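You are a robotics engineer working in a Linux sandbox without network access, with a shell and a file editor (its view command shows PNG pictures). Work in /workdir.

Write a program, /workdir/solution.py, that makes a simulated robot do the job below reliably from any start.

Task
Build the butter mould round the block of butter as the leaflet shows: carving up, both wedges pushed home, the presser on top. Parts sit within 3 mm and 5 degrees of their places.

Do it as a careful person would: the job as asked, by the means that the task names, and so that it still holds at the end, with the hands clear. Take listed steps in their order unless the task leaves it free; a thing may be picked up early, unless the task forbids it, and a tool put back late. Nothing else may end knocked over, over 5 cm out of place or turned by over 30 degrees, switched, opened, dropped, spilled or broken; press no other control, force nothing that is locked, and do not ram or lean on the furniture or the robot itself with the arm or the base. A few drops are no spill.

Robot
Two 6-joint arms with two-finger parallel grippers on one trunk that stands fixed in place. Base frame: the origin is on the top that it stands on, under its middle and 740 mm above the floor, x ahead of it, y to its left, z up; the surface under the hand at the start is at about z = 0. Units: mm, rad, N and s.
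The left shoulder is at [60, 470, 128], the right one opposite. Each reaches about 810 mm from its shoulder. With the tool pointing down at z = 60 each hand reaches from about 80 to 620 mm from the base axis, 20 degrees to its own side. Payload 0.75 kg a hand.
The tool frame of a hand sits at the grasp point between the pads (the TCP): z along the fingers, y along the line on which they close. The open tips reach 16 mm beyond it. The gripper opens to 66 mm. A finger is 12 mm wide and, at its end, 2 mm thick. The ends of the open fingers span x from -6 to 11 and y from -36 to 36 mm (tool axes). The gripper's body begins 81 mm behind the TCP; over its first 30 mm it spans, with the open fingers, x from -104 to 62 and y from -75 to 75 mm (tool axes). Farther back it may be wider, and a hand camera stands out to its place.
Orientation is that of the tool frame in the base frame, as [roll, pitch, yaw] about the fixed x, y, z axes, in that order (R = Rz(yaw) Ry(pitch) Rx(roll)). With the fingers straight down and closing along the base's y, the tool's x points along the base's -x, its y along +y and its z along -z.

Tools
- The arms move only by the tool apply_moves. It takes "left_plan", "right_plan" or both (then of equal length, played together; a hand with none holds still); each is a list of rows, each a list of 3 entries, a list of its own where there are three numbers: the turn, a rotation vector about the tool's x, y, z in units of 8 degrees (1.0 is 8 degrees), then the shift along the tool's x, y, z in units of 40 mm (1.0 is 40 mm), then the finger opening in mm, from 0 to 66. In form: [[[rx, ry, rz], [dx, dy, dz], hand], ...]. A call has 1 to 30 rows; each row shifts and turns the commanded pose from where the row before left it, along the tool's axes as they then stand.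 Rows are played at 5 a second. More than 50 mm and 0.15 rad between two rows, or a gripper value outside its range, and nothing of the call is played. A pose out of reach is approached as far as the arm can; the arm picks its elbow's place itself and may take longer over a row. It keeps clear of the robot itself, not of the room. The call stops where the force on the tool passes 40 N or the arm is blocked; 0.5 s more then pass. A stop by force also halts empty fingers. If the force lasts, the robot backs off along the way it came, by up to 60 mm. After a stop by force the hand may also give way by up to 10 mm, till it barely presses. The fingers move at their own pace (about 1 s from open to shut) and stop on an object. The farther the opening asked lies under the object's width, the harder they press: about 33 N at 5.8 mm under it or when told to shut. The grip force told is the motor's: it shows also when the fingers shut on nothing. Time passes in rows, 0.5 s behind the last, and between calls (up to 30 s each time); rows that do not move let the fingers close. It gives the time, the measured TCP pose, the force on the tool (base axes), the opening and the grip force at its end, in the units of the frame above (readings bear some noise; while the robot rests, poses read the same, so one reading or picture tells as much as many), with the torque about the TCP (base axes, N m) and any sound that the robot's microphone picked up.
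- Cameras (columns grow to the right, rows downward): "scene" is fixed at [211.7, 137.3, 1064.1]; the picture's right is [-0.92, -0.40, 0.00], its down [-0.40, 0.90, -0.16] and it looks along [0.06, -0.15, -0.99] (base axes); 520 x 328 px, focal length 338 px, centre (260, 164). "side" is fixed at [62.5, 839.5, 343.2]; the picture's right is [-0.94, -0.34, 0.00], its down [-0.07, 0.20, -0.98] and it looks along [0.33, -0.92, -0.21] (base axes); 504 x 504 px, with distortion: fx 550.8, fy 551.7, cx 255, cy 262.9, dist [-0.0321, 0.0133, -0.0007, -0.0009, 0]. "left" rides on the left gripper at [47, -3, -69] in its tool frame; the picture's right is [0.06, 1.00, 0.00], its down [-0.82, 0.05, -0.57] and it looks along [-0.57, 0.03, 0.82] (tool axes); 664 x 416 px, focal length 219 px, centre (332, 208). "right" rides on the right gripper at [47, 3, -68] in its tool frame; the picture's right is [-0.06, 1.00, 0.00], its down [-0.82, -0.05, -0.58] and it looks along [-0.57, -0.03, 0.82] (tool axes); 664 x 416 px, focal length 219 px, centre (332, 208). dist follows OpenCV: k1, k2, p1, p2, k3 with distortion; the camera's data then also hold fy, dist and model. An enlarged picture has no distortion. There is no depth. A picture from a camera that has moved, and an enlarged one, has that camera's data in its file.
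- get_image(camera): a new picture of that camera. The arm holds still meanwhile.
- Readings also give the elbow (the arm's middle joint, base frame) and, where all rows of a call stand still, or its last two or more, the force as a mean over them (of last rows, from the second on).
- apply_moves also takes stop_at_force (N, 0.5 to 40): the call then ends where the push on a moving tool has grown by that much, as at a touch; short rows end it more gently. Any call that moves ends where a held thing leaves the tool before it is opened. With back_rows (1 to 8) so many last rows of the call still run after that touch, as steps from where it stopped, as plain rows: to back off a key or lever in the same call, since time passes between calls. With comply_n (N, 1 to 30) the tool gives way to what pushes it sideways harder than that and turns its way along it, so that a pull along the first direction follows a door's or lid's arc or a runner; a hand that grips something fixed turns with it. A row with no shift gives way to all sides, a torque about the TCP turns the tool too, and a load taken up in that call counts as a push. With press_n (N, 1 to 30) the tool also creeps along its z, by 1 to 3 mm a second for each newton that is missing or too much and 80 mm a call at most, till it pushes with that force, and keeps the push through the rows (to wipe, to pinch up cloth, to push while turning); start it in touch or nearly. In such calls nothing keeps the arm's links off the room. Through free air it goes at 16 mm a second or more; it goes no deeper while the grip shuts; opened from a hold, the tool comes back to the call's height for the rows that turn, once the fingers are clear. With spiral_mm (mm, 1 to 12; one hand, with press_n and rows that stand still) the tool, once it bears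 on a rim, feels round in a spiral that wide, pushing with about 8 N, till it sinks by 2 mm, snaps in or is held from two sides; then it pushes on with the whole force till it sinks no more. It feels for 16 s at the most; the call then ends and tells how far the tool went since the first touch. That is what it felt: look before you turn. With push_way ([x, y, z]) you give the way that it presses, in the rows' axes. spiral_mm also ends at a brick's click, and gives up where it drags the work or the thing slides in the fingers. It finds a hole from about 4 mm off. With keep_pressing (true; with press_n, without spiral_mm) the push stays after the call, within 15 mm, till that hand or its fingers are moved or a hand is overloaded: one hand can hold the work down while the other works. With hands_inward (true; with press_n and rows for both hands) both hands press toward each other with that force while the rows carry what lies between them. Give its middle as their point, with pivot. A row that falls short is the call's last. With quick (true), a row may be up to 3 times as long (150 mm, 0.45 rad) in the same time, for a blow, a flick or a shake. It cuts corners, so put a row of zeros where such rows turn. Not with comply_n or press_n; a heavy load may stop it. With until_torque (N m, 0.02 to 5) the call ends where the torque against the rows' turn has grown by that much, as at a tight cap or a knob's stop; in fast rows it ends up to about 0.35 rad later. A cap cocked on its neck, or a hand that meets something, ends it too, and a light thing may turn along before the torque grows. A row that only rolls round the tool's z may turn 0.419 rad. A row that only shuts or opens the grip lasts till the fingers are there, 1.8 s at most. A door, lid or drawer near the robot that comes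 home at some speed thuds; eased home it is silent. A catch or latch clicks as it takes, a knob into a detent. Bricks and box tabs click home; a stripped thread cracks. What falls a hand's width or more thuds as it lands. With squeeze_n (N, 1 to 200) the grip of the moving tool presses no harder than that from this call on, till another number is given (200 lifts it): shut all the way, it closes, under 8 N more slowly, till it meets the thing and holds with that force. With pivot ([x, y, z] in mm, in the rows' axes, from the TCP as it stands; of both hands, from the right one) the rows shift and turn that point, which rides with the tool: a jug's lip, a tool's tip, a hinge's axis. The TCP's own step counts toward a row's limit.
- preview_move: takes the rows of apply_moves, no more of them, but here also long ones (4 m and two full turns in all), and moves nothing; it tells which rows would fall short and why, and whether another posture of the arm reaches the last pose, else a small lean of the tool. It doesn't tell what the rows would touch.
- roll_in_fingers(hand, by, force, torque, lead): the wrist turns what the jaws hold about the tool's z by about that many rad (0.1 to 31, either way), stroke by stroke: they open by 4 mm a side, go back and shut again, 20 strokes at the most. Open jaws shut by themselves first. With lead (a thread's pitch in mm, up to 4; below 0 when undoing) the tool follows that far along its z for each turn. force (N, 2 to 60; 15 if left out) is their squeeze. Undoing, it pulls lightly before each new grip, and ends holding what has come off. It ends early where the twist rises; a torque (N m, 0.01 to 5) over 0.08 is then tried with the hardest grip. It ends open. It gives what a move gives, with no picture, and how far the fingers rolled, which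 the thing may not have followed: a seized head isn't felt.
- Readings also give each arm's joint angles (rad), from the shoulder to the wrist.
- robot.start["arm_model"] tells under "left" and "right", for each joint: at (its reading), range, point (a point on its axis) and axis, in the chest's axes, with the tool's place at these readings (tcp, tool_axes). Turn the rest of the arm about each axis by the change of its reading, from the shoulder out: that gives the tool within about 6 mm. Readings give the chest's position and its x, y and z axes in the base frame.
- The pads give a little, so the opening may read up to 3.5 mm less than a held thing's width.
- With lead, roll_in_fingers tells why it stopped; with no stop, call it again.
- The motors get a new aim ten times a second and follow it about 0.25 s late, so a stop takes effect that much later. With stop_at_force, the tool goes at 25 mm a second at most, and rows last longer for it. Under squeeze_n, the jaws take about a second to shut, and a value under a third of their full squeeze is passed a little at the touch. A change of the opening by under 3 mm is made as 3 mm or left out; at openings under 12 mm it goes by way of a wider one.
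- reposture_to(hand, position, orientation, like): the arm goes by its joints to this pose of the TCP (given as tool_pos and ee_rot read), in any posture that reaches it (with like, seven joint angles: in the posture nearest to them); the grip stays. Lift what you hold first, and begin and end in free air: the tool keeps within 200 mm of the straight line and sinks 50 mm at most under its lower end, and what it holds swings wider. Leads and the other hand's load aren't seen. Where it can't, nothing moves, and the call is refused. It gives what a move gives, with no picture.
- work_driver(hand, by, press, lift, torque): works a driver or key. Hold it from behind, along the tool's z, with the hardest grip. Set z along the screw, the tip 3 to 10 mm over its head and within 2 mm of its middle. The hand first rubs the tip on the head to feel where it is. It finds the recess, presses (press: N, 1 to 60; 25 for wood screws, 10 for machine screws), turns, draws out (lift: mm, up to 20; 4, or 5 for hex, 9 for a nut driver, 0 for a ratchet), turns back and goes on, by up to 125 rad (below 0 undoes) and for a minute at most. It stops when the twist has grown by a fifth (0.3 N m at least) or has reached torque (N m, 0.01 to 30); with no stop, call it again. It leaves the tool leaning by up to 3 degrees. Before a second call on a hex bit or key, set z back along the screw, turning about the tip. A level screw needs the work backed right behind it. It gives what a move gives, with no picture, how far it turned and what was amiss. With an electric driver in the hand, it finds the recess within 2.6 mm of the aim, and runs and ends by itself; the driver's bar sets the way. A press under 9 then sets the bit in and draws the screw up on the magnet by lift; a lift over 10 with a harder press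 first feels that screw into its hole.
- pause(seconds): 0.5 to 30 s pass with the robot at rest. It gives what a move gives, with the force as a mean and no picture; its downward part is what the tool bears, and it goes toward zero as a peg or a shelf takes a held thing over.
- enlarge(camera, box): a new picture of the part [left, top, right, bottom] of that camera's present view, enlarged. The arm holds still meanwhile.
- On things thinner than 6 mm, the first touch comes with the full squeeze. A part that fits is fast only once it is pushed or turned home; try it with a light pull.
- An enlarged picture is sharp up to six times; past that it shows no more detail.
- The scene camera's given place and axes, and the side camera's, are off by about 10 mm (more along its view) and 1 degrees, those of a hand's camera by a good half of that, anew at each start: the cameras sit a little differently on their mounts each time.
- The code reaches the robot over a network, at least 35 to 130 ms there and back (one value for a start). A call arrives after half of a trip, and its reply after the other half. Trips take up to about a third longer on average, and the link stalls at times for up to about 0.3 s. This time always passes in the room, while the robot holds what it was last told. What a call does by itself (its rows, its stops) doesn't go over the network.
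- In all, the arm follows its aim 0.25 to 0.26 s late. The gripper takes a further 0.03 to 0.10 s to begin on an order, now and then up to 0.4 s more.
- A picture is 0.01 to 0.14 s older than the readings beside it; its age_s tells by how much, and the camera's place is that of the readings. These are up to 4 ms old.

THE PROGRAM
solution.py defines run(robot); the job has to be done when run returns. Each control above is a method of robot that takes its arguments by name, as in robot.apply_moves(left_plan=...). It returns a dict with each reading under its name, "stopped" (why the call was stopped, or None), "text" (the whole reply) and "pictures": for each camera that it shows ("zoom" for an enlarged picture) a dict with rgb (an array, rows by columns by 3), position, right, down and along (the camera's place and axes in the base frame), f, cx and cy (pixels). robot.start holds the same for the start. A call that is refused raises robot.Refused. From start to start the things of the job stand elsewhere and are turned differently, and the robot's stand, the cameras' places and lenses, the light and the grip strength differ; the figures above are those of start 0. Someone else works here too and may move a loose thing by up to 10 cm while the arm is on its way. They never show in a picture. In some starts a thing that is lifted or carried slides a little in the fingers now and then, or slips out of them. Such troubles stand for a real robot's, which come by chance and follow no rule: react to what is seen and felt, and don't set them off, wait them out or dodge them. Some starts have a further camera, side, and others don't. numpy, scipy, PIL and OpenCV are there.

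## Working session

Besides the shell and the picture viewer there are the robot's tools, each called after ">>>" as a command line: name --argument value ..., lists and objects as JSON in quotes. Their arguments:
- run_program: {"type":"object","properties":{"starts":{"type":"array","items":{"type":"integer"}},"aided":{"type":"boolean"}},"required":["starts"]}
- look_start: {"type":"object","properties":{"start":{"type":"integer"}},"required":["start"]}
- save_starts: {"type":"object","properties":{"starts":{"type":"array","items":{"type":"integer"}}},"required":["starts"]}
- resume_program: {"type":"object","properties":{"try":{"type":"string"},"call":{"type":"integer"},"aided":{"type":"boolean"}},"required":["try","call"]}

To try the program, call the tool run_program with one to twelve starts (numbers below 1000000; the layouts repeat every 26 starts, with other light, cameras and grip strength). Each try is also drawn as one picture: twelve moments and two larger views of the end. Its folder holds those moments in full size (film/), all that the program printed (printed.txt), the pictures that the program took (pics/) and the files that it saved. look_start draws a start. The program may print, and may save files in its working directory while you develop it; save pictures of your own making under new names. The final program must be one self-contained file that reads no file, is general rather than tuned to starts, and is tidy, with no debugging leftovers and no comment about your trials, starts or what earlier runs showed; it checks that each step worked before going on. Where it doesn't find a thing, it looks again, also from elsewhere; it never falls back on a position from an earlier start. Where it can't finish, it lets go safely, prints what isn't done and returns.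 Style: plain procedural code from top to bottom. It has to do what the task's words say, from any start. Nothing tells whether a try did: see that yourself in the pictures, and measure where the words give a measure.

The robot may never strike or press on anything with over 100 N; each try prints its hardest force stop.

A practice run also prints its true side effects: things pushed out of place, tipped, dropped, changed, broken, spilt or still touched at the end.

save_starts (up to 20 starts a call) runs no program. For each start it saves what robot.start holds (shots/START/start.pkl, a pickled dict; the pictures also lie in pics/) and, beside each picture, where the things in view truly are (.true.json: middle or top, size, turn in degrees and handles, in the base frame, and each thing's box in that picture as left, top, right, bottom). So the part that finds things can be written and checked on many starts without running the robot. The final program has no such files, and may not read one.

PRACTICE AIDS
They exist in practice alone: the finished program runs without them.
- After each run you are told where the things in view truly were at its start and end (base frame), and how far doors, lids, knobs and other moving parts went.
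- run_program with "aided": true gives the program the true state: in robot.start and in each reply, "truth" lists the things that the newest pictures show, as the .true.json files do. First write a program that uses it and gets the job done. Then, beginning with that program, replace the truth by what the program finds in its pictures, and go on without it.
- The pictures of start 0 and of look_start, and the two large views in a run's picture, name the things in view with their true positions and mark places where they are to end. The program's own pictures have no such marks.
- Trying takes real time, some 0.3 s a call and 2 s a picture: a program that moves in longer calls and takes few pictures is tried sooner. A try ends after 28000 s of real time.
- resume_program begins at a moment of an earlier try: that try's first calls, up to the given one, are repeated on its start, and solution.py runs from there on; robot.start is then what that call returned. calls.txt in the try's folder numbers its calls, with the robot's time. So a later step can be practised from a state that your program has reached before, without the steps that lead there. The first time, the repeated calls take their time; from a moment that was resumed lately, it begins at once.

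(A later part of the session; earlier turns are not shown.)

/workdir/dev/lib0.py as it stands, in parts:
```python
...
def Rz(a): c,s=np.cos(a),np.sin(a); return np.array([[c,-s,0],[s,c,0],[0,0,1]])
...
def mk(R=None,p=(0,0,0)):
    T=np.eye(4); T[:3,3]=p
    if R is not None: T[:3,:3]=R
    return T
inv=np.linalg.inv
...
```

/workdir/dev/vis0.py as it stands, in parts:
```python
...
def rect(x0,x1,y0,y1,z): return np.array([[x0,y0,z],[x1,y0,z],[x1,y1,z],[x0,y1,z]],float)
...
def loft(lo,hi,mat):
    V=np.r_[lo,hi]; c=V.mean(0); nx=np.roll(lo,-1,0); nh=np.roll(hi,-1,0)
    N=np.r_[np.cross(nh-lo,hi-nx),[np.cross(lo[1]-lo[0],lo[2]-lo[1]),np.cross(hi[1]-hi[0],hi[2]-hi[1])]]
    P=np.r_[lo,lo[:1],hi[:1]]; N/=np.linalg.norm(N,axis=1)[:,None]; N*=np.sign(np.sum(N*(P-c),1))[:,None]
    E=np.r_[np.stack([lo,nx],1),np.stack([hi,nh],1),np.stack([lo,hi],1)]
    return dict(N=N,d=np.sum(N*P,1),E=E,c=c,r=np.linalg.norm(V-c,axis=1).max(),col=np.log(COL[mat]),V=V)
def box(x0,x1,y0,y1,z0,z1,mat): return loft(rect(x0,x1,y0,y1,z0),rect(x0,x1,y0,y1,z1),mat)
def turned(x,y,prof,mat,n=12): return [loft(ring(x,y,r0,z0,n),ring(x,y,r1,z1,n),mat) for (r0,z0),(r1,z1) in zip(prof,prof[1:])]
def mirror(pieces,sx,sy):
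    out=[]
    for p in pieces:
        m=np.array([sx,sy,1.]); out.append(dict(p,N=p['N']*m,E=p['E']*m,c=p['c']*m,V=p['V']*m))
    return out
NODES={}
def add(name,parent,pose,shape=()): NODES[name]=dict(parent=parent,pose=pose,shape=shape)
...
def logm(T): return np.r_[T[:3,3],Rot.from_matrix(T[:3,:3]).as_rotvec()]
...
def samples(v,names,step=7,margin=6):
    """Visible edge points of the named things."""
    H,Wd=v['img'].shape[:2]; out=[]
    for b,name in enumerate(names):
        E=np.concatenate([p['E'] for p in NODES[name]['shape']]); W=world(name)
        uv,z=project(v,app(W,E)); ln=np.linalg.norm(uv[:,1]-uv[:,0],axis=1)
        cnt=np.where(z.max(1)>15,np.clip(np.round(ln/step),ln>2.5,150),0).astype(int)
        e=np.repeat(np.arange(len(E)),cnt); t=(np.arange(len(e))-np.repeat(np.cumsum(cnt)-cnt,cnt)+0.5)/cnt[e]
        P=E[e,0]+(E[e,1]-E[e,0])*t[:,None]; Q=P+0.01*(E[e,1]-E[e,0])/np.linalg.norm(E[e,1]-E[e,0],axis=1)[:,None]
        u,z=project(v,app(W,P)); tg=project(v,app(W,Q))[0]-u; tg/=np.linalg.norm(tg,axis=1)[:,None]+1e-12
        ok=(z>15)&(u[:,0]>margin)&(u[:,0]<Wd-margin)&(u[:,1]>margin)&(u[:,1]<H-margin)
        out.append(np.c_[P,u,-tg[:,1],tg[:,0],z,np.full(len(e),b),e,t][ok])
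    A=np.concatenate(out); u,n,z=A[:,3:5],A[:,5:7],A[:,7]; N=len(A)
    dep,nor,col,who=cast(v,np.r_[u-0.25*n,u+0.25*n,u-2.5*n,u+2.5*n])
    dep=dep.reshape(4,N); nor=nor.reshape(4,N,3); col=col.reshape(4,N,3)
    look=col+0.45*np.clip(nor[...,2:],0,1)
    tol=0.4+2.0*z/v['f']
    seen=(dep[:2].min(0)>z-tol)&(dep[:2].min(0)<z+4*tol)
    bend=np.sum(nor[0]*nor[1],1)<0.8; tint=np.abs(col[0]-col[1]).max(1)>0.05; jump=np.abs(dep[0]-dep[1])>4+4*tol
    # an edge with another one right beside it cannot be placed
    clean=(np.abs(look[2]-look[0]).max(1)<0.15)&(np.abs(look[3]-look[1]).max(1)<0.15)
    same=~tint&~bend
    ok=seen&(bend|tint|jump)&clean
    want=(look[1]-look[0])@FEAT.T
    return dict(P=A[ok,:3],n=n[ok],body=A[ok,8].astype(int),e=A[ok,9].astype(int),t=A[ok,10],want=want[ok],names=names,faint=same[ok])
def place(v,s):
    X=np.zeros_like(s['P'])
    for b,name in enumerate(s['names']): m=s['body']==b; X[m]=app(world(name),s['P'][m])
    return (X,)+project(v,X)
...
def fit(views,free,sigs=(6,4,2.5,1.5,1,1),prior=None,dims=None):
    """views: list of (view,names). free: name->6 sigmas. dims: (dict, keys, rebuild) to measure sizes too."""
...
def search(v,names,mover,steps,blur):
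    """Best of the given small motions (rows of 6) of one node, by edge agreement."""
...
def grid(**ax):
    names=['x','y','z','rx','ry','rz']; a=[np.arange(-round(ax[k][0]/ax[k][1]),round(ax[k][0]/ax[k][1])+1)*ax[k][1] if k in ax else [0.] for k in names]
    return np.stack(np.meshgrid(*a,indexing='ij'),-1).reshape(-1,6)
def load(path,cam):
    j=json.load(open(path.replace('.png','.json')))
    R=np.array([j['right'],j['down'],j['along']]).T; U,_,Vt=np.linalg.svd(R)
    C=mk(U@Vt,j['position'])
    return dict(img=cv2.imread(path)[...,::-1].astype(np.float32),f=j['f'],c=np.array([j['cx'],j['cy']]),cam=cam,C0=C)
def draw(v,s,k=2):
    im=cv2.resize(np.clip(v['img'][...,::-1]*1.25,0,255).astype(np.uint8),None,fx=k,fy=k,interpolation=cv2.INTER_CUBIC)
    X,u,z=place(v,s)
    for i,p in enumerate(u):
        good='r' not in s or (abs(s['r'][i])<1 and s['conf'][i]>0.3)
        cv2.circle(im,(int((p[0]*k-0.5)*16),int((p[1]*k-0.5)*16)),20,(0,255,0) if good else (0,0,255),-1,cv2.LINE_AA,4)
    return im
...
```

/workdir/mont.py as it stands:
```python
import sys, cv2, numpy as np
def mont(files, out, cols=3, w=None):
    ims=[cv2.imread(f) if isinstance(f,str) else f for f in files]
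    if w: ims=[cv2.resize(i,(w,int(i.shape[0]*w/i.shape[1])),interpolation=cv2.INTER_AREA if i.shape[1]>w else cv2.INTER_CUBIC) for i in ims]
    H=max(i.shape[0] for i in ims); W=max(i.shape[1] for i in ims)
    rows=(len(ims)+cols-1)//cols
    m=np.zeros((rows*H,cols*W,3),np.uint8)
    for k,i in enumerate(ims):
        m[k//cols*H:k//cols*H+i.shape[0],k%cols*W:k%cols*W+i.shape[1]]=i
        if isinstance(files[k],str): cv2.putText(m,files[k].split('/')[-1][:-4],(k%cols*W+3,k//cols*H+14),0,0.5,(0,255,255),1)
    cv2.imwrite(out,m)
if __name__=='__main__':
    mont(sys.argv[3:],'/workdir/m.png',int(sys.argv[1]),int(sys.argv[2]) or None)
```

View /workdir/m.png

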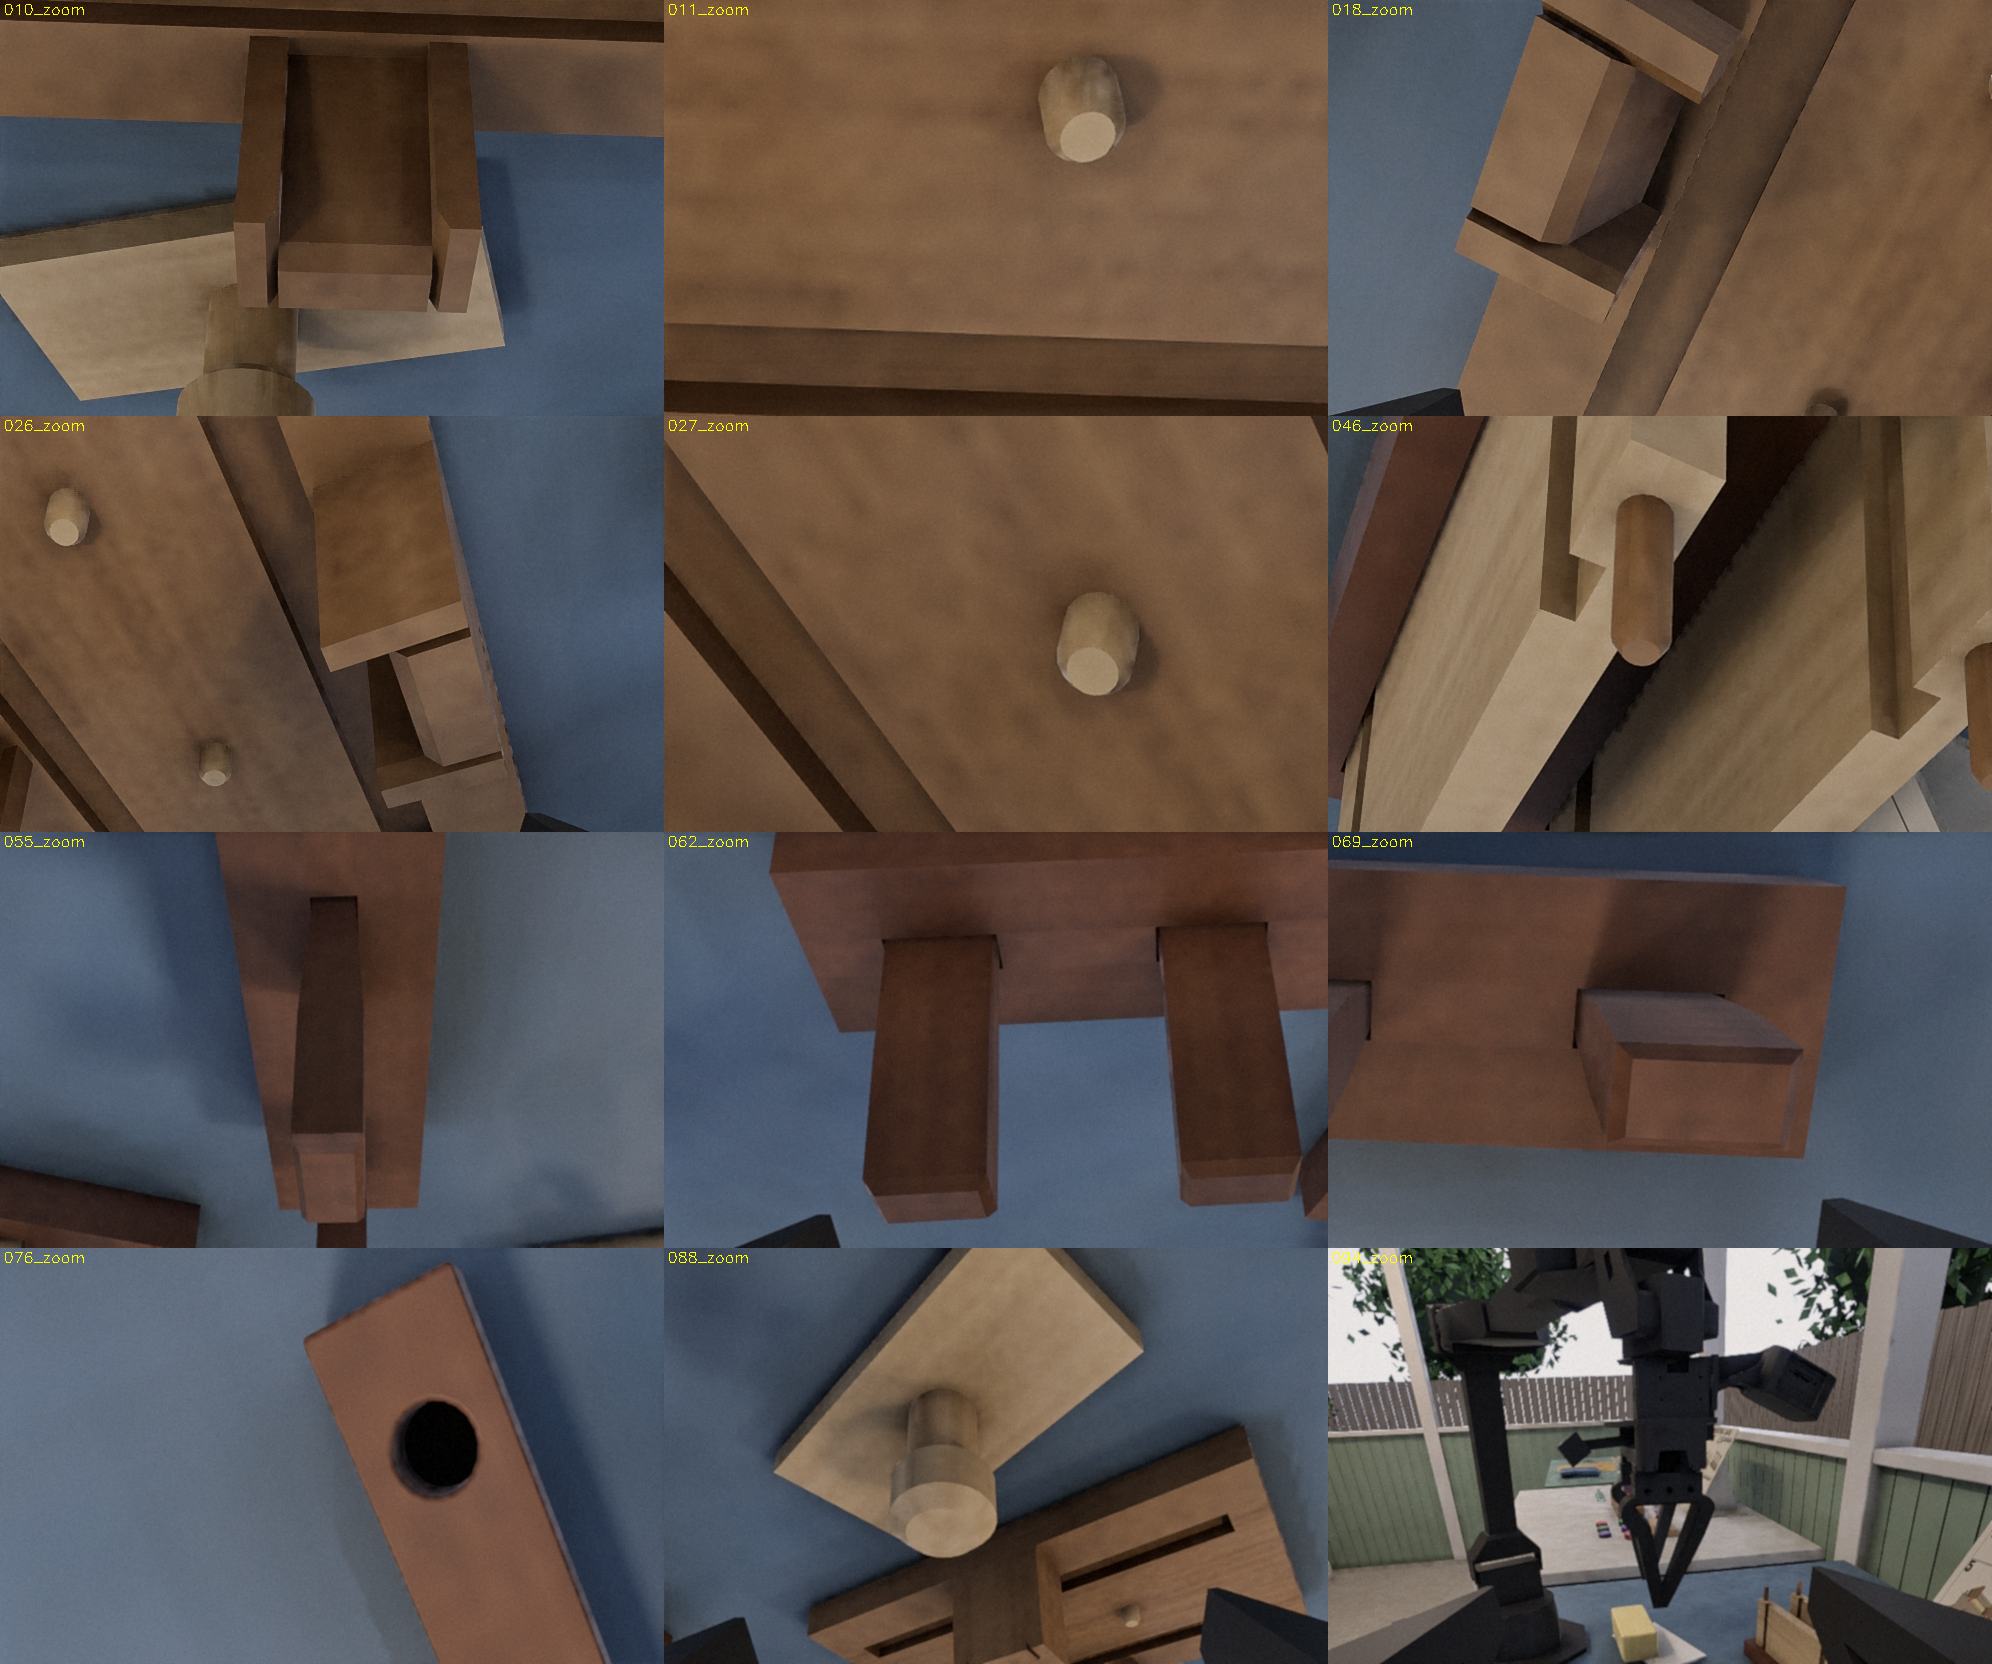

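```bash
cd /workdir; sed -i 's/jump=np.abs(dep\[0\]-dep\[1\])>4+4\*tol/jump=np.abs(dep[0]-dep[1])>2+2*tol/' dev/vis0.py
cat > dev/shapes0.py <<'E'
from vis0 import *
D=dict(L=105,W=66,H=16,sx=90.25,s0=29.8,s1=42.15,sz=10,px=32.7,pr=4,pz=23,pr2=2.6,pz2=25.5,c0=13,c2=14.8,c1=20,cy=44,top=62,cz=58,btop=63.5,bx=13,by=56,by1=53.5,bz=58,by0=48,
  sL=90,sT=6,sH=85,g0=60,g1=70.5,gd=1,pinx=82,pinr=3.5,pinz=102,pinr2=2,pinz2=105,
  eW=34.5,eT=5,eH=79, wW=12,wt=6.5,wb=0,wH=97,wz=94,wc=2,wy0=-6.5,wy1=6.5,wy2=-6.5,wy3=0,
  tW=8,tL=50,tH=15,th=36,tr=4, qL=58.5,qW=29,qH=10,k0=11,kz0=38,k1=16,kz1=42,kz2=54,k2=11,kz3=60,
  aL=59,aW=29,aH=15,uL=56,uW=26.5,uH=44,lL=103.5,lW=45,lH=24,hL=47.5,hW=44,hH=24,vL=62,vW=23,vH=36)
def shapes():
    d=D; m='oak'; S={}
    half=[box(-d['L'],d['L'],d['s1'],d['W'],0,d['H'],m),box(-d['sx'],d['sx'],d['s0'],d['s1'],0,d['sz'],m),
      loft(rect(-d['bx'],d['bx'],d['by0'],d['W'],d['H']),rect(-d['bx'],d['bx'],d['by1'],d['W'],d['bz']),m),
      loft(rect(-d['bx'],d['bx'],d['by1'],d['W'],d['bz']),rect(-d['bx'],d['bx'],d['by'],d['W'],d['btop']),m)]
    q=[box(d['sx'],d['L'],d['s0'],d['s1'],0,d['H'],m),box(d['c0'],d['c1'],d['cy'],d['W'],d['H'],d['cz'],m),loft(rect(d['c0'],d['c1'],d['cy'],d['W'],d['cz']),rect(d['c2'],d['c1'],d['cy'],d['W'],d['top']),m)]
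    half+=q+mirror(q,-1,1)+turned(d['px'],0,[(d['pr'],d['H']),(d['pr'],d['pz']),(d['pr2'],d['pz2'])],'beech')
    S['bed']=[box(-d['L'],d['L'],-d['s0'],d['s0'],0,d['H'],m)]+half+mirror(half,-1,-1)
    m='beech'
    q=[box(d['g1'],d['sL'],-d['sT'],d['sT'],0,d['sH'],m),box(d['g0'],d['g1'],-d['gd'],d['sT'],0,d['sH'],m)]+turned(d['pinx'],0,[(d['pinr'],d['sH']),(d['pinr'],d['pinz']),(d['pinr2'],d['pinz2'])],'pin')
    S['side']=[box(-d['g0'],d['g0'],-d['sT'],d['sT'],0,d['sH'],m)]+q+mirror(q,-1,1)
    S['end']=[box(-d['eW'],d['eW'],-d['eT'],d['eT'],0,d['eH'],m)]
    c=d['wc']
    S['wedge']=[loft(rect(-d['wW'],d['wW'],d['wy2'],d['wy3'],0),rect(-d['wW'],d['wW'],d['wy0'],d['wy1'],d['wz']),'walnut'),loft(rect(-d['wW'],d['wW'],d['wy0'],d['wy1'],d['wz']),rect(-d['wW']+c,d['wW']-c,d['wy0']+c,d['wy1']-c,d['wH']),'walnut')]
    S['bar']=[box(-d['tL'],d['tL'],-d['tW'],d['tW'],0,d['tH'],'walnut')]+[p for x in(-1,1) for p in turned(x*d['th'],0,[(d['tr'],d['tH']-1),(d['tr'],d['tH']+0.02)],'hole')]
    S['presser']=[box(-d['qL'],d['qL'],-d['qW'],d['qW'],0,d['qH'],m)]+turned(0,0,[(d['k0'],d['qH']),(d['k0'],d['kz0']),(d['k1'],d['kz1']),(d['k1'],d['kz2']),(d['k2'],d['kz3'])],m,16)
    S['plate']=[box(-d['aL'],d['aL'],-d['aW'],d['aW'],0,d['aH'],m)]
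    S['butter']=[box(-d['uL'],d['uL'],-d['uW'],d['uW'],0,d['uH'],'butter')]
    S['slab']=[box(-75,75,-42,42,0,6,'white')]
    S['long']=[box(-d['lL'],d['lL'],-d['lW'],d['lW'],0,d['lH'],'walnut')]
    S['short']=[box(-d['hL'],d['hL'],-d['hW'],d['hW'],0,d['hH'],'walnut')]
    S['wblock']=[box(-d['vL'],d['vL'],-d['vW'],d['vW'],0,d['vH'],'walnut')]
    return S
def rebuild():
    S=shapes()
    for n in NODES:
        k=n.rstrip('12')
        if k in S: NODES[n]['shape']=S[k]
def flat(x,y,yaw,z=0): return mk(Rz(np.radians(yaw)),(x,y,z))
E
cat > dev/geo_all.py <<'E'
import sys,glob,pickle; sys.path[:0]=['/workdir/dev','/workdir']
from shapes0 import *
np.set_printoptions(precision=2,suppress=True,linewidth=200)
for n,p in dict(bed=(269,44,-7),plate=(263,202,-21),butter=(237,425,-87,6),slab=(271,417,-68),bar1=(103,-186,23),bar2=(191,-335,-2),presser=(231,-86,9),long=(452,266,-83),short=(465,-121,-113),wblock=(339,-248,-93)).items(): add(n,None,flat(*p))
for k,s in ((1,-1),(2,1)):
    add(f'side{k}','long',flat(0,26*s,0,8)); add(f'end{k}','short',flat(0,26*s,0,8)); add(f'wedge{k}','wblock',flat(31*s,0,0,8))
D.update(wy2=-3,wy3=3)
rebuild()
things=list(NODES)
views={}
files=sorted(glob.glob('/workdir/runs/005_start10/pics/*zoom.png'))+sorted(glob.glob('/workdir/runs/006_start10/pics/*zoom.png'))[:-4]
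prev=None
for f in files:
    k=f.split('/')[-3][:3]+'_'+f.split('/')[-1][:3]
    v=load(f,k); add(k,None,v['C0'])
    # 'mover' = world seen from camera: move the camera about the point looked at
    names=[n for n in things if len(samples(v,[n])['P'])>10]
    if prev is not None and np.linalg.norm(prev['C0'][:3,3]-v['C0'][:3,3])<3:
        NODES[k]['pose']=NODES[prev['cam']]['pose']@inv(prev['C0'])@v['C0']; v['link']=prev.get('link',prev['cam']); sc=0
    else:
        s=samples(v,names); X,u,z=place(v,s); ctr=np.median(X,0)
        for g,b in [(grid(x=(32,4),y=(32,4),z=(10,10),rz=(0.12,0.04)),5),(grid(x=(4,2),y=(4,2),z=(8,4),rz=(0.04,0.02),rx=(0.04,0.04),ry=(0.04,0.04)),3)]:
            add('m',None,mk(None,ctr)); M,sc=search(v,names,'m',g,b*max(1,v['f']/550)); NODES[k]['pose']=inv(mk(None,ctr)@M@mk(None,-ctr))@NODES[k]['pose']
    data,sd=fit([(v,names)],{k:[10,10,10,.1,.1,.1]},sigs=(8,6,4,2.5,1.5,1))
    s=data[0][1]; print(k,int(v['f']),names,round(float(sc),2),round(np.mean((abs(s['r'])<1)&(s['conf']>0.3)),2),logm(inv(v['C0'])@NODES[k]['pose'])*[1,1,1,57,57,57])
    views[k]=(v,names); prev=v
for v,_ in views.values():
    for key in [k for k in v if isinstance(k,tuple)]: del v[key]
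pickle.dump((NODES,views,things),open('/workdir/dev/geo.pkl','wb'))
E
time python3 dev/geo_all.py
```

```text
005_006 417 ['bed', 'plate', 'butter', 'slab', 'presser', 'long', 'side1', 'side2'] 0.47 0.63 [13.8  -2.   -2.57 -2.45 -1.38  2.02]
005_009 412 ['bed', 'plate', 'butter', 'slab', 'presser'] 0.4 0.64 [ 6.54 -0.4   1.43  0.14 -3.57  0.66]
005_013 444 ['presser', 'short', 'wblock', 'end1', 'wedge1', 'end2'] 0.43 0.75 [-0.17 -6.14 -8.26  1.44 -0.18  3.21]
005_015 421 ['short', 'end1', 'end2'] 0.5 0.91 [10.01 -8.4  -6.62 -1.85 -0.42  3.16]
005_018 439 ['short', 'wblock', 'end1', 'end2'] 0.48 0.84 [  6.51  -5.84 -12.92   0.36   0.03   3.05]
005_020 431 ['bed', 'short', 'end1', 'end2'] 0.39 0.78 [13.51 -2.78 -8.18 -1.91 -0.49  2.65]
005_023 435 ['bed', 'plate', 'presser', 'long', 'short', 'wblock', 'end1', 'end2'] 0.35 0.48 [ 9.1  -1.18 -2.38 -0.35 -3.1   0.04]
005_025 412 ['bed', 'bar2', 'presser', 'short', 'wblock', 'wedge1', 'wedge2'] 0.31 0.53 [ 0.11  4.67 -4.28  2.59 -2.28  0.87]
005_029 411 ['bar2', 'short', 'wblock', 'wedge1', 'wedge2'] 0.27 0.53 [-0.22 -4.3  -8.82  1.65  0.43  2.52]
005_031 415 ['bar1', 'bar2', 'presser', 'wblock', 'wedge1', 'wedge2'] 0.5 0.73 [-2.58 -2.04 -4.83  2.45 -0.9   1.97]
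005_034 414 ['bar2', 'short', 'wblock', 'end1', 'wedge1', 'wedge2'] 0.48 0.64 [  0.19  -5.52 -12.63   1.59   0.54   2.84]
005_036 414 ['presser', 'short', 'wblock', 'end1', 'wedge1', 'end2', 'wedge2'] 0.41 0.74 [  9.9   -6.   -12.16  -0.78   0.79   2.92]
005_039 446 ['bed', 'bar1', 'presser'] 0.38 0.62 [-0.54  2.83 -1.31  1.06 -3.34  0.72]
005_043 440 ['bed', 'bar1', 'presser', 'wblock'] 0.39 0.64 [-1.51 -6.79 -9.62  2.12 -0.61  2.42]
005_047 397 ['bed', 'plate', 'butter', 'slab', 'long', 'side1', 'side2'] 0.49 0.67 [ 1.6  -1.37  4.47 -2.42 -0.33  1.71]
005_050 388 ['bed', 'plate', 'long', 'short', 'side1', 'side2'] 0.45 0.77 [ 1.26 -4.23  2.35 -1.77 -3.27 -0.41]
005_052 392 ['bed', 'plate', 'slab', 'bar1', 'presser', 'long', 'short', 'wblock', 'side1', 'end1', 'side2', 'end2'] 0.39 0.72 [ 1.31 -1.88  1.02 -2.32  0.68  1.62]
005_055 394 ['bed', 'plate', 'long', 'short', 'side1', 'side2', 'end2'] 0.43 0.75 [-0.51 -2.36  0.46 -1.62 -1.92 -1.4 ]
005_057 396 ['slab', 'long', 'side1', 'side2'] 0.45 0.75 [ 5.44 -3.46 -0.67  2.55 -2.16  0.07]
005_061 439 ['butter', 'slab'] 0.54 0.77 [ 1.73 -7.8  -4.72 -1.82  1.67  1.73]
005_063 431 ['butter', 'slab', 'long', 'side1'] 0.51 0.68 [ 4.12  2.    2.07 -2.43 -0.95  0.42]
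005_066 415 ['bed', 'plate', 'bar1', 'presser'] 0.39 0.69 [ 4.69  0.21  5.17 -1.26  0.72  2.46]
005_068 404 ['bed', 'presser', 'short', 'end1'] 0.38 0.78 [ 0.06 -2.2   6.29 -2.93 -2.47  0.26]
005_071 411 ['bed', 'plate', 'bar1', 'bar2', 'presser'] 0.4 0.71 [ 4.   -0.94  4.59 -1.6   0.55  2.8 ]
005_073 413 ['bed', 'bar1', 'bar2', 'presser', 'short', 'wblock', 'end1', 'end2'] 0.4 0.67 [ 1.73 -1.52  4.78 -2.91 -0.41  0.01]
006_009 467 ['bed', 'presser', 'short'] 0.41 0.78 [ 0.39 -1.45  5.38 -2.98 -1.08 -0.16]
006_010 1191 ['bed', 'presser'] 0.0 0.69 [-0.74 -1.16  4.83 -2.92 -0.79 -0.13]
006_011 1822 ['bed'] 0.0 0.76 [-3.38  3.86  7.32 -1.54 -0.57  0.03]
006_017 364 ['bed', 'plate', 'presser'] 0.42 0.73 [ 2.93 -0.01  6.81 -2.37  0.35  1.66]
006_018 1047 ['bed'] 0.0 0.62 [ 1.48 -0.58  6.38 -2.59  0.72  1.91]
006_019 1710 ['bed'] 0.0 0.69 [ 3.25 -2.57  3.23 -2.94  0.5   1.63]
006_025 423 ['bed', 'plate', 'presser', 'long', 'short', 'wblock'] 0.41 0.69 [-2.47 -3.85  0.04 -0.05 -2.37 -1.5 ]
006_026 939 ['bed', 'plate'] 0.0 0.63 [-1.96 -3.4   0.67  0.18 -2.56 -1.46]
006_027 1687 ['bed'] 0.0 0.63 [-5.19 -3.27  5.43 -0.01 -1.82 -0.94]
006_033 640 ['plate'] 0.7 1.0 [-1.74 -1.62  4.62 -3.3  -1.11 -0.55]
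006_039 607 ['bed', 'plate', 'long'] 0.39 0.38 [-15.91 -12.48  -7.93  -3.26   1.23  -1.33]
006_045 416 ['bed', 'plate', 'long', 'short', 'wblock', 'side1', 'end1', 'side2'] 0.4 0.69 [ 2.59 -1.23  0.65 -2.56  0.34  0.56]
006_046 1320 ['long', 'side1', 'side2'] 0.0 0.69 [ 3.09 -1.27  0.52 -2.56  0.26  0.47]
006_054 552 ['bed', 'presser', 'short', 'wblock', 'end1', 'wedge1', 'end2', 'wedge2'] 0.35 0.6 [ 8.99 -3.37 -3.7   0.31 -3.07 -0.03]
006_055 803 ['presser', 'short', 'wblock', 'wedge1', 'wedge2'] 0.0 0.66 [ 8.26 -3.74 -2.45  0.21 -2.93  0.09]
006_061 550 ['short', 'wblock', 'end1', 'wedge1', 'end2', 'wedge2'] 0.42 0.75 [  9.75  -4.81 -12.01  -0.42   0.85   3.1 ]
006_062 938 ['wblock', 'wedge1', 'wedge2'] 0.0 0.75 [  9.93  -3.63 -11.21  -0.07   0.81   3.02]
006_068 660 ['presser', 'wblock', 'wedge1', 'wedge2'] 0.38 0.46 [ 1.48 -4.57 -4.49 -0.02 -2.49  0.64]
006_069 1298 ['wblock', 'wedge2'] 0.0 0.6 [-0.87 -3.03  2.76  1.02 -1.61  0.96]
006_075 640 ['bar1'] 0.64 0.77 [-2.26 13.17 -1.66  2.55 -3.16 -0.03]
006_076 1687 ['bar1'] 0.0 0.82 [-2.7   9.25 -5.11  1.05 -2.94 -0.07]
006_082 665 ['bar1', 'presser'] 0.64 0.77 [ 2.34  2.52 -0.41 -0.38 -2.08  0.38]
006_088 682 ['bed', 'presser'] 0.48 0.63 [12.05  0.53 -4.46 -1.4   0.36  2.54]
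real	1m5.060s
user	0m55.645s
sys	0m9.430s
```

```bash
cd /workdir; cat > dev/geo_all2.py <<'E'
import sys,glob,pickle; sys.path[:0]=['/workdir/dev','/workdir']
from shapes0 import *
from mont import mont
np.set_printoptions(precision=2,suppress=True,linewidth=200)
N,views,things=pickle.load(open('/workdir/dev/geo.pkl','rb')); NODES.update(N); D.update(wy2=-3,wy3=3)
del views['006_039']
free={k:[10,10,10,.1,.1,.1] for k in views}
for t in things: free[t]=[1,1,0.01,1e-4,1e-4,0.02] if NODES[t]['parent'] is None else [1,1,0.3,0.02,0.01,0.01]
for k in('wedge1','wedge2'): free[k]=[1,1,0.01,1e-4,1e-4,0.01]
keys=[k for k in D if k not in('L',)]
prior={k:NODES[k]['pose'].copy() for k in free}
for rep in range(2):
    data,sd=fit(list(views.values()),free,sigs=(4,2.5,1.5) if rep==0 else (2.5,1.5,1),dims=(D,keys,rebuild),prior=prior)
print(' '.join(f'{k}={D[k]:.2f}({s:.2f})' for k,s in zip(keys,sd[-len(keys):])))
for t in things: print(t,logm(NODES[t]['pose'])*[1,1,1,57.3,57.3,57.3])
pickle.dump((NODES,views,things,D),open('/workdir/dev/geo2.pkl','wb'))
dd={v['cam']:(v,s) for v,s,_,_ in data}
mont([draw(*dd[k],1) for k in ['006_010','006_018','006_046','006_055','006_062','006_069','006_076','006_088','005_061']],'/workdir/m.png',3)
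E
time python3 dev/geo_all2.py
```

```text
W=66.02(0.03) H=16.65(0.07) sx=90.35(0.06) s0=29.67(0.02) s1=42.29(0.03) sz=10.82(0.07) px=34.95(0.06) pr=4.10(0.05) pz=22.72(0.17) pr2=2.77(0.03) pz2=24.69(0.11) c0=12.90(0.04) c2=14.93(0.02) c1=20.02(0.02) cy=43.97(0.03) top=62.62(0.09) cz=58.27(0.31) btop=62.61(0.09) bx=13.05(0.02) by=55.96(0.04) by1=52.95(0.06) bz=58.71(0.21) by0=48.03(0.06) sL=89.85(0.14) sT=6.05(0.02) sH=84.41(0.27) g0=59.65(0.10) g1=70.48(0.11) gd=1.06(0.04) pinx=80.30(0.13) pinr=3.54(0.02) pinz=102.15(0.35) pinr2=2.26(0.05) pinz2=104.39(0.29) eW=34.39(0.08) eT=5.13(0.03) eH=78.67(0.27) wW=11.91(0.03) wt=6.50(1.00) wb=0.00(1.00) wH=96.32(0.17) wz=92.87(0.26) wc=1.84(0.04) wy0=-7.10(0.42) wy1=6.51(0.42) wy2=-4.58(0.44) wy3=4.97(0.48) tW=7.86(0.05) tL=49.43(0.25) tH=14.23(0.13) th=35.64(0.19) tr=4.34(0.04) qL=58.60(0.05) qW=28.91(0.04) qH=10.70(0.07) k0=11.07(0.08) kz0=38.00(1.00) k1=16.24(0.05) kz1=39.72(0.10) kz2=53.67(0.12) k2=11.19(0.09) kz3=58.79(0.16) aL=59.03(0.13) aW=29.09(0.07) aH=13.96(0.12) uL=56.04(0.24) uW=26.20(0.12) uH=43.88(0.59) lL=103.24(0.16) lW=45.02(0.09) lH=23.57(0.17) hL=47.44(0.09) hW=43.95(0.08) hH=23.57(0.10) vL=61.76(0.08) vW=23.15(0.04) vH=35.42(0.11)
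bed [268.7   44.29   0.     0.    -0.    -6.64]
plate [263.08 201.85  -0.     0.     0.   -21.26]
butter [236.86 424.6    6.     0.    -0.   -87.28]
slab [270.44 416.55   0.    -0.    -0.   -68.41]
bar1 [ 103.42 -185.25   -0.     -0.      0.     22.07]
bar2 [ 191.35 -334.39   -0.     -0.      0.     -2.05]
presser [231.22 -86.16   0.     0.    -0.     8.66]
long [452.38 265.38  -0.     0.     0.   -82.92]
short [ 464.56 -121.45   -0.      0.     -0.   -112.51]
wblock [ 339.08 -247.55   -0.     -0.     -0.    -93.17]
side1 [  0.1  -25.92   7.89   0.15   0.04   0.03]
end1 [  0.07 -25.79   7.93   0.32   0.03  -0.02]
wedge1 [-30.87   0.01   8.    -0.     0.    -0.05]
side2 [ 0.07 25.97  8.06  0.14  0.04  0.02]
end2 [-0.01 25.93  8.06  0.29  0.1  -0.06]
wedge2 [30.84 -0.01  8.    0.   -0.    0.02]
real	0m31.888s
user	0m48.375s
sys	0m1.461s
```

View /workdir/m.png

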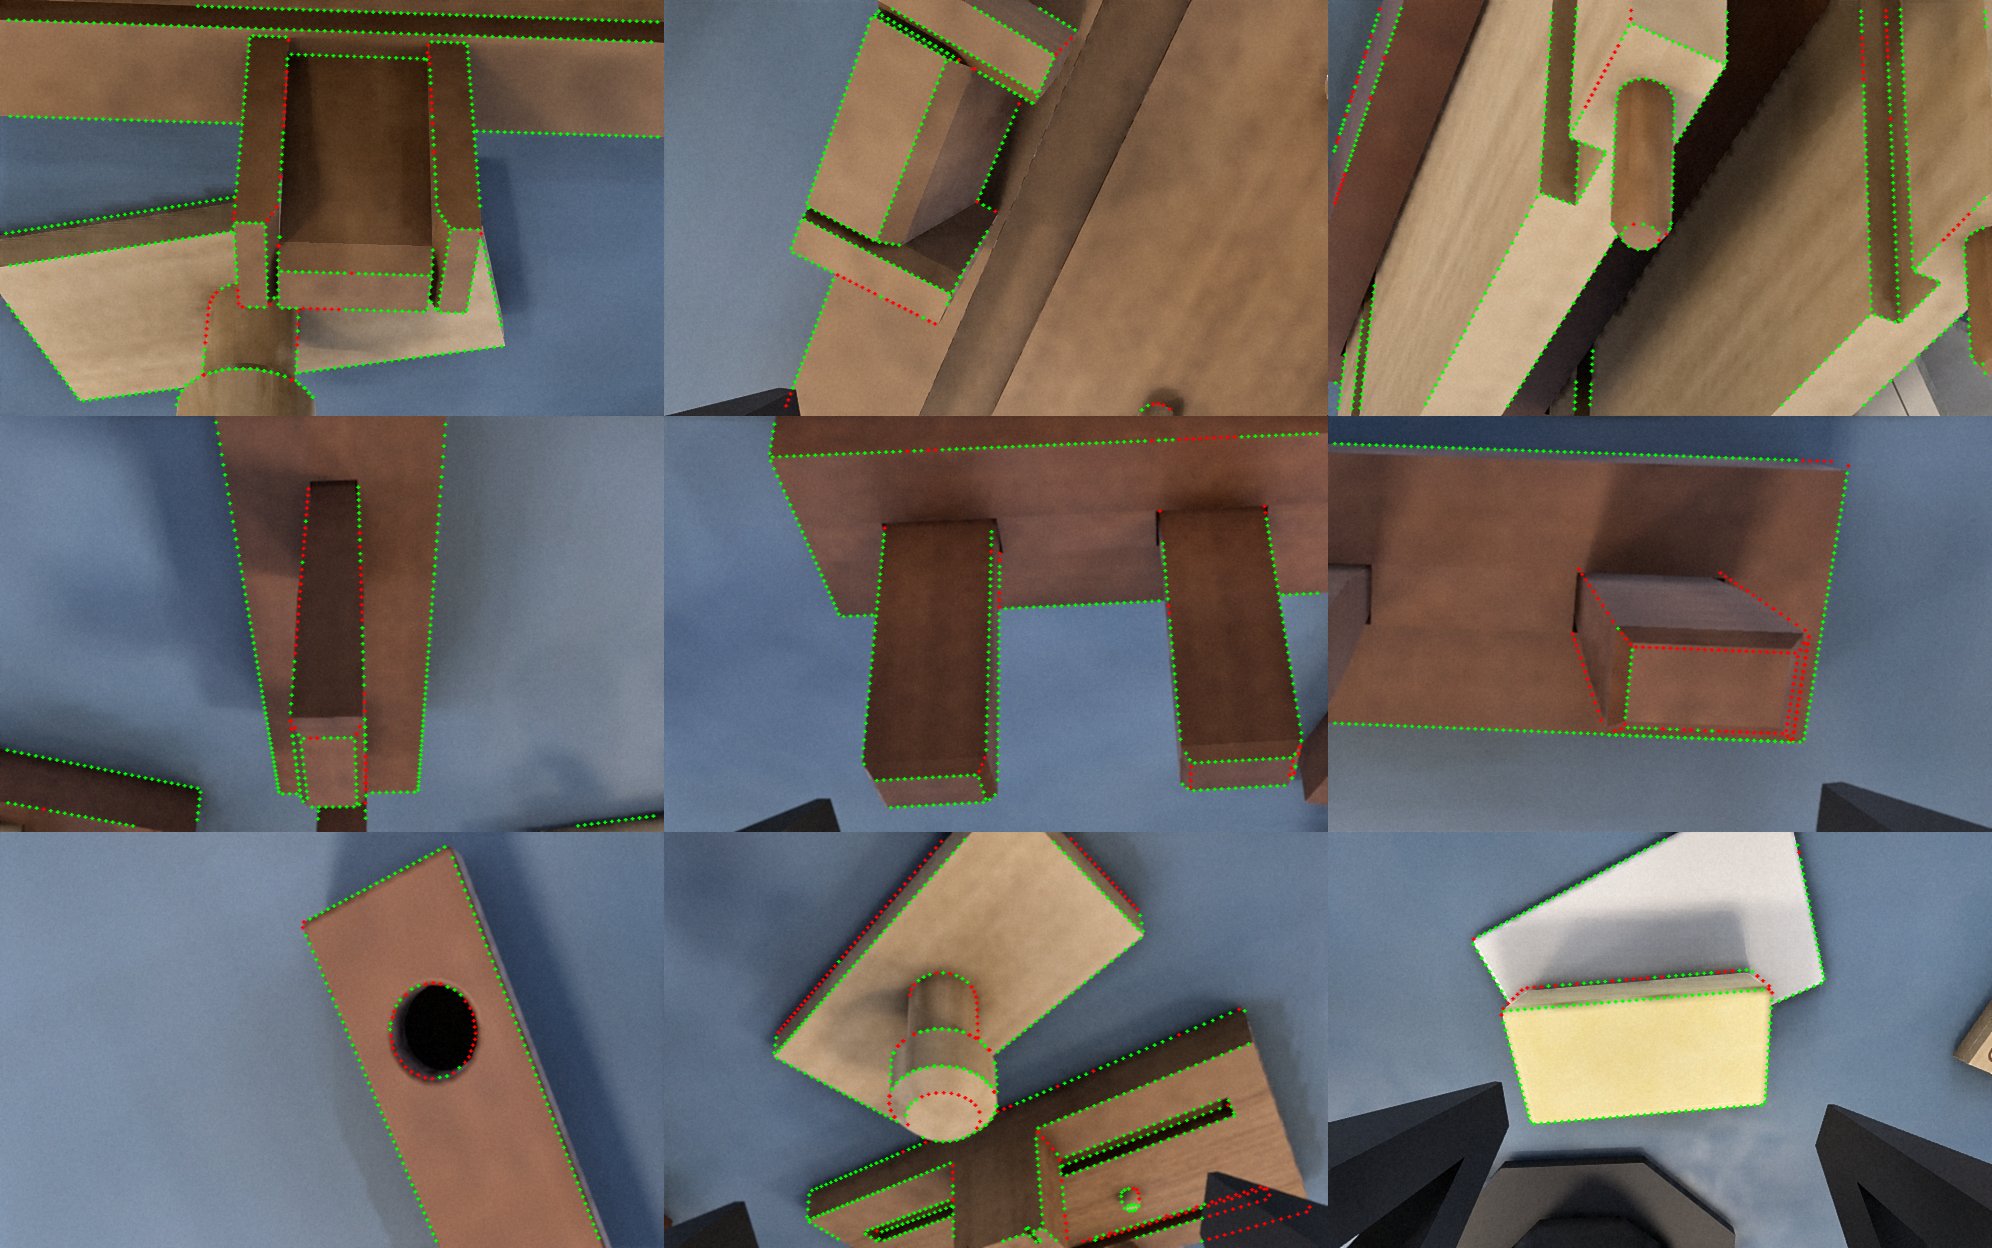

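```bash
cd /workdir
P=runs/006_start10/pics; python3 - <<'E'
import cv2,numpy as np
from mont import mont
P='/workdir/runs/006_start10/pics/'
ims=[(255*(cv2.imread(P+k+'_zoom.png')/255.)**0.5).astype(np.uint8) for k in ('094','095','098','099')]
mont(ims,'/workdir/m.png',2)
E
cat $P/09[4589]_zoom.json
```

```text
{"position": [173.2, -234.0, 341.3], "right": [0.9837, -0.1795, 0.0057], "down": [-0.0716, -0.4211, -0.9042], "along": [0.1646, 0.889, -0.4271], "f": 470.6, "cx": 337.4, "cy": 396.0, "age_s": 0.021}{"position": [173.1, -233.9, 341.3], "right": [0.9838, -0.1793, 0.0054], "down": [-0.0719, -0.4213, -0.904], "along": [0.1642, 0.889, -0.4274], "f": 1384.9, "cx": 347.8, "cy": 451.5, "age_s": 0.024}{"position": [172.9, -234.0, 341.0], "right": [0.9837, -0.1794, 0.0042], "down": [-0.0731, -0.422, -0.9036], "along": [0.1638, 0.8887, -0.4282], "f": 469.1, "cx": 334.1, "cy": 398.6, "age_s": 0.024}{"position": [172.9, -234.0, 341.0], "right": [0.9837, -0.1794, 0.0042], "down": [-0.0731, -0.422, -0.9036], "along": [0.1638, 0.8887, -0.4282], "f": 1384.9, "cx": 341.5, "cy": 457.8, "age_s": 0.051}
```

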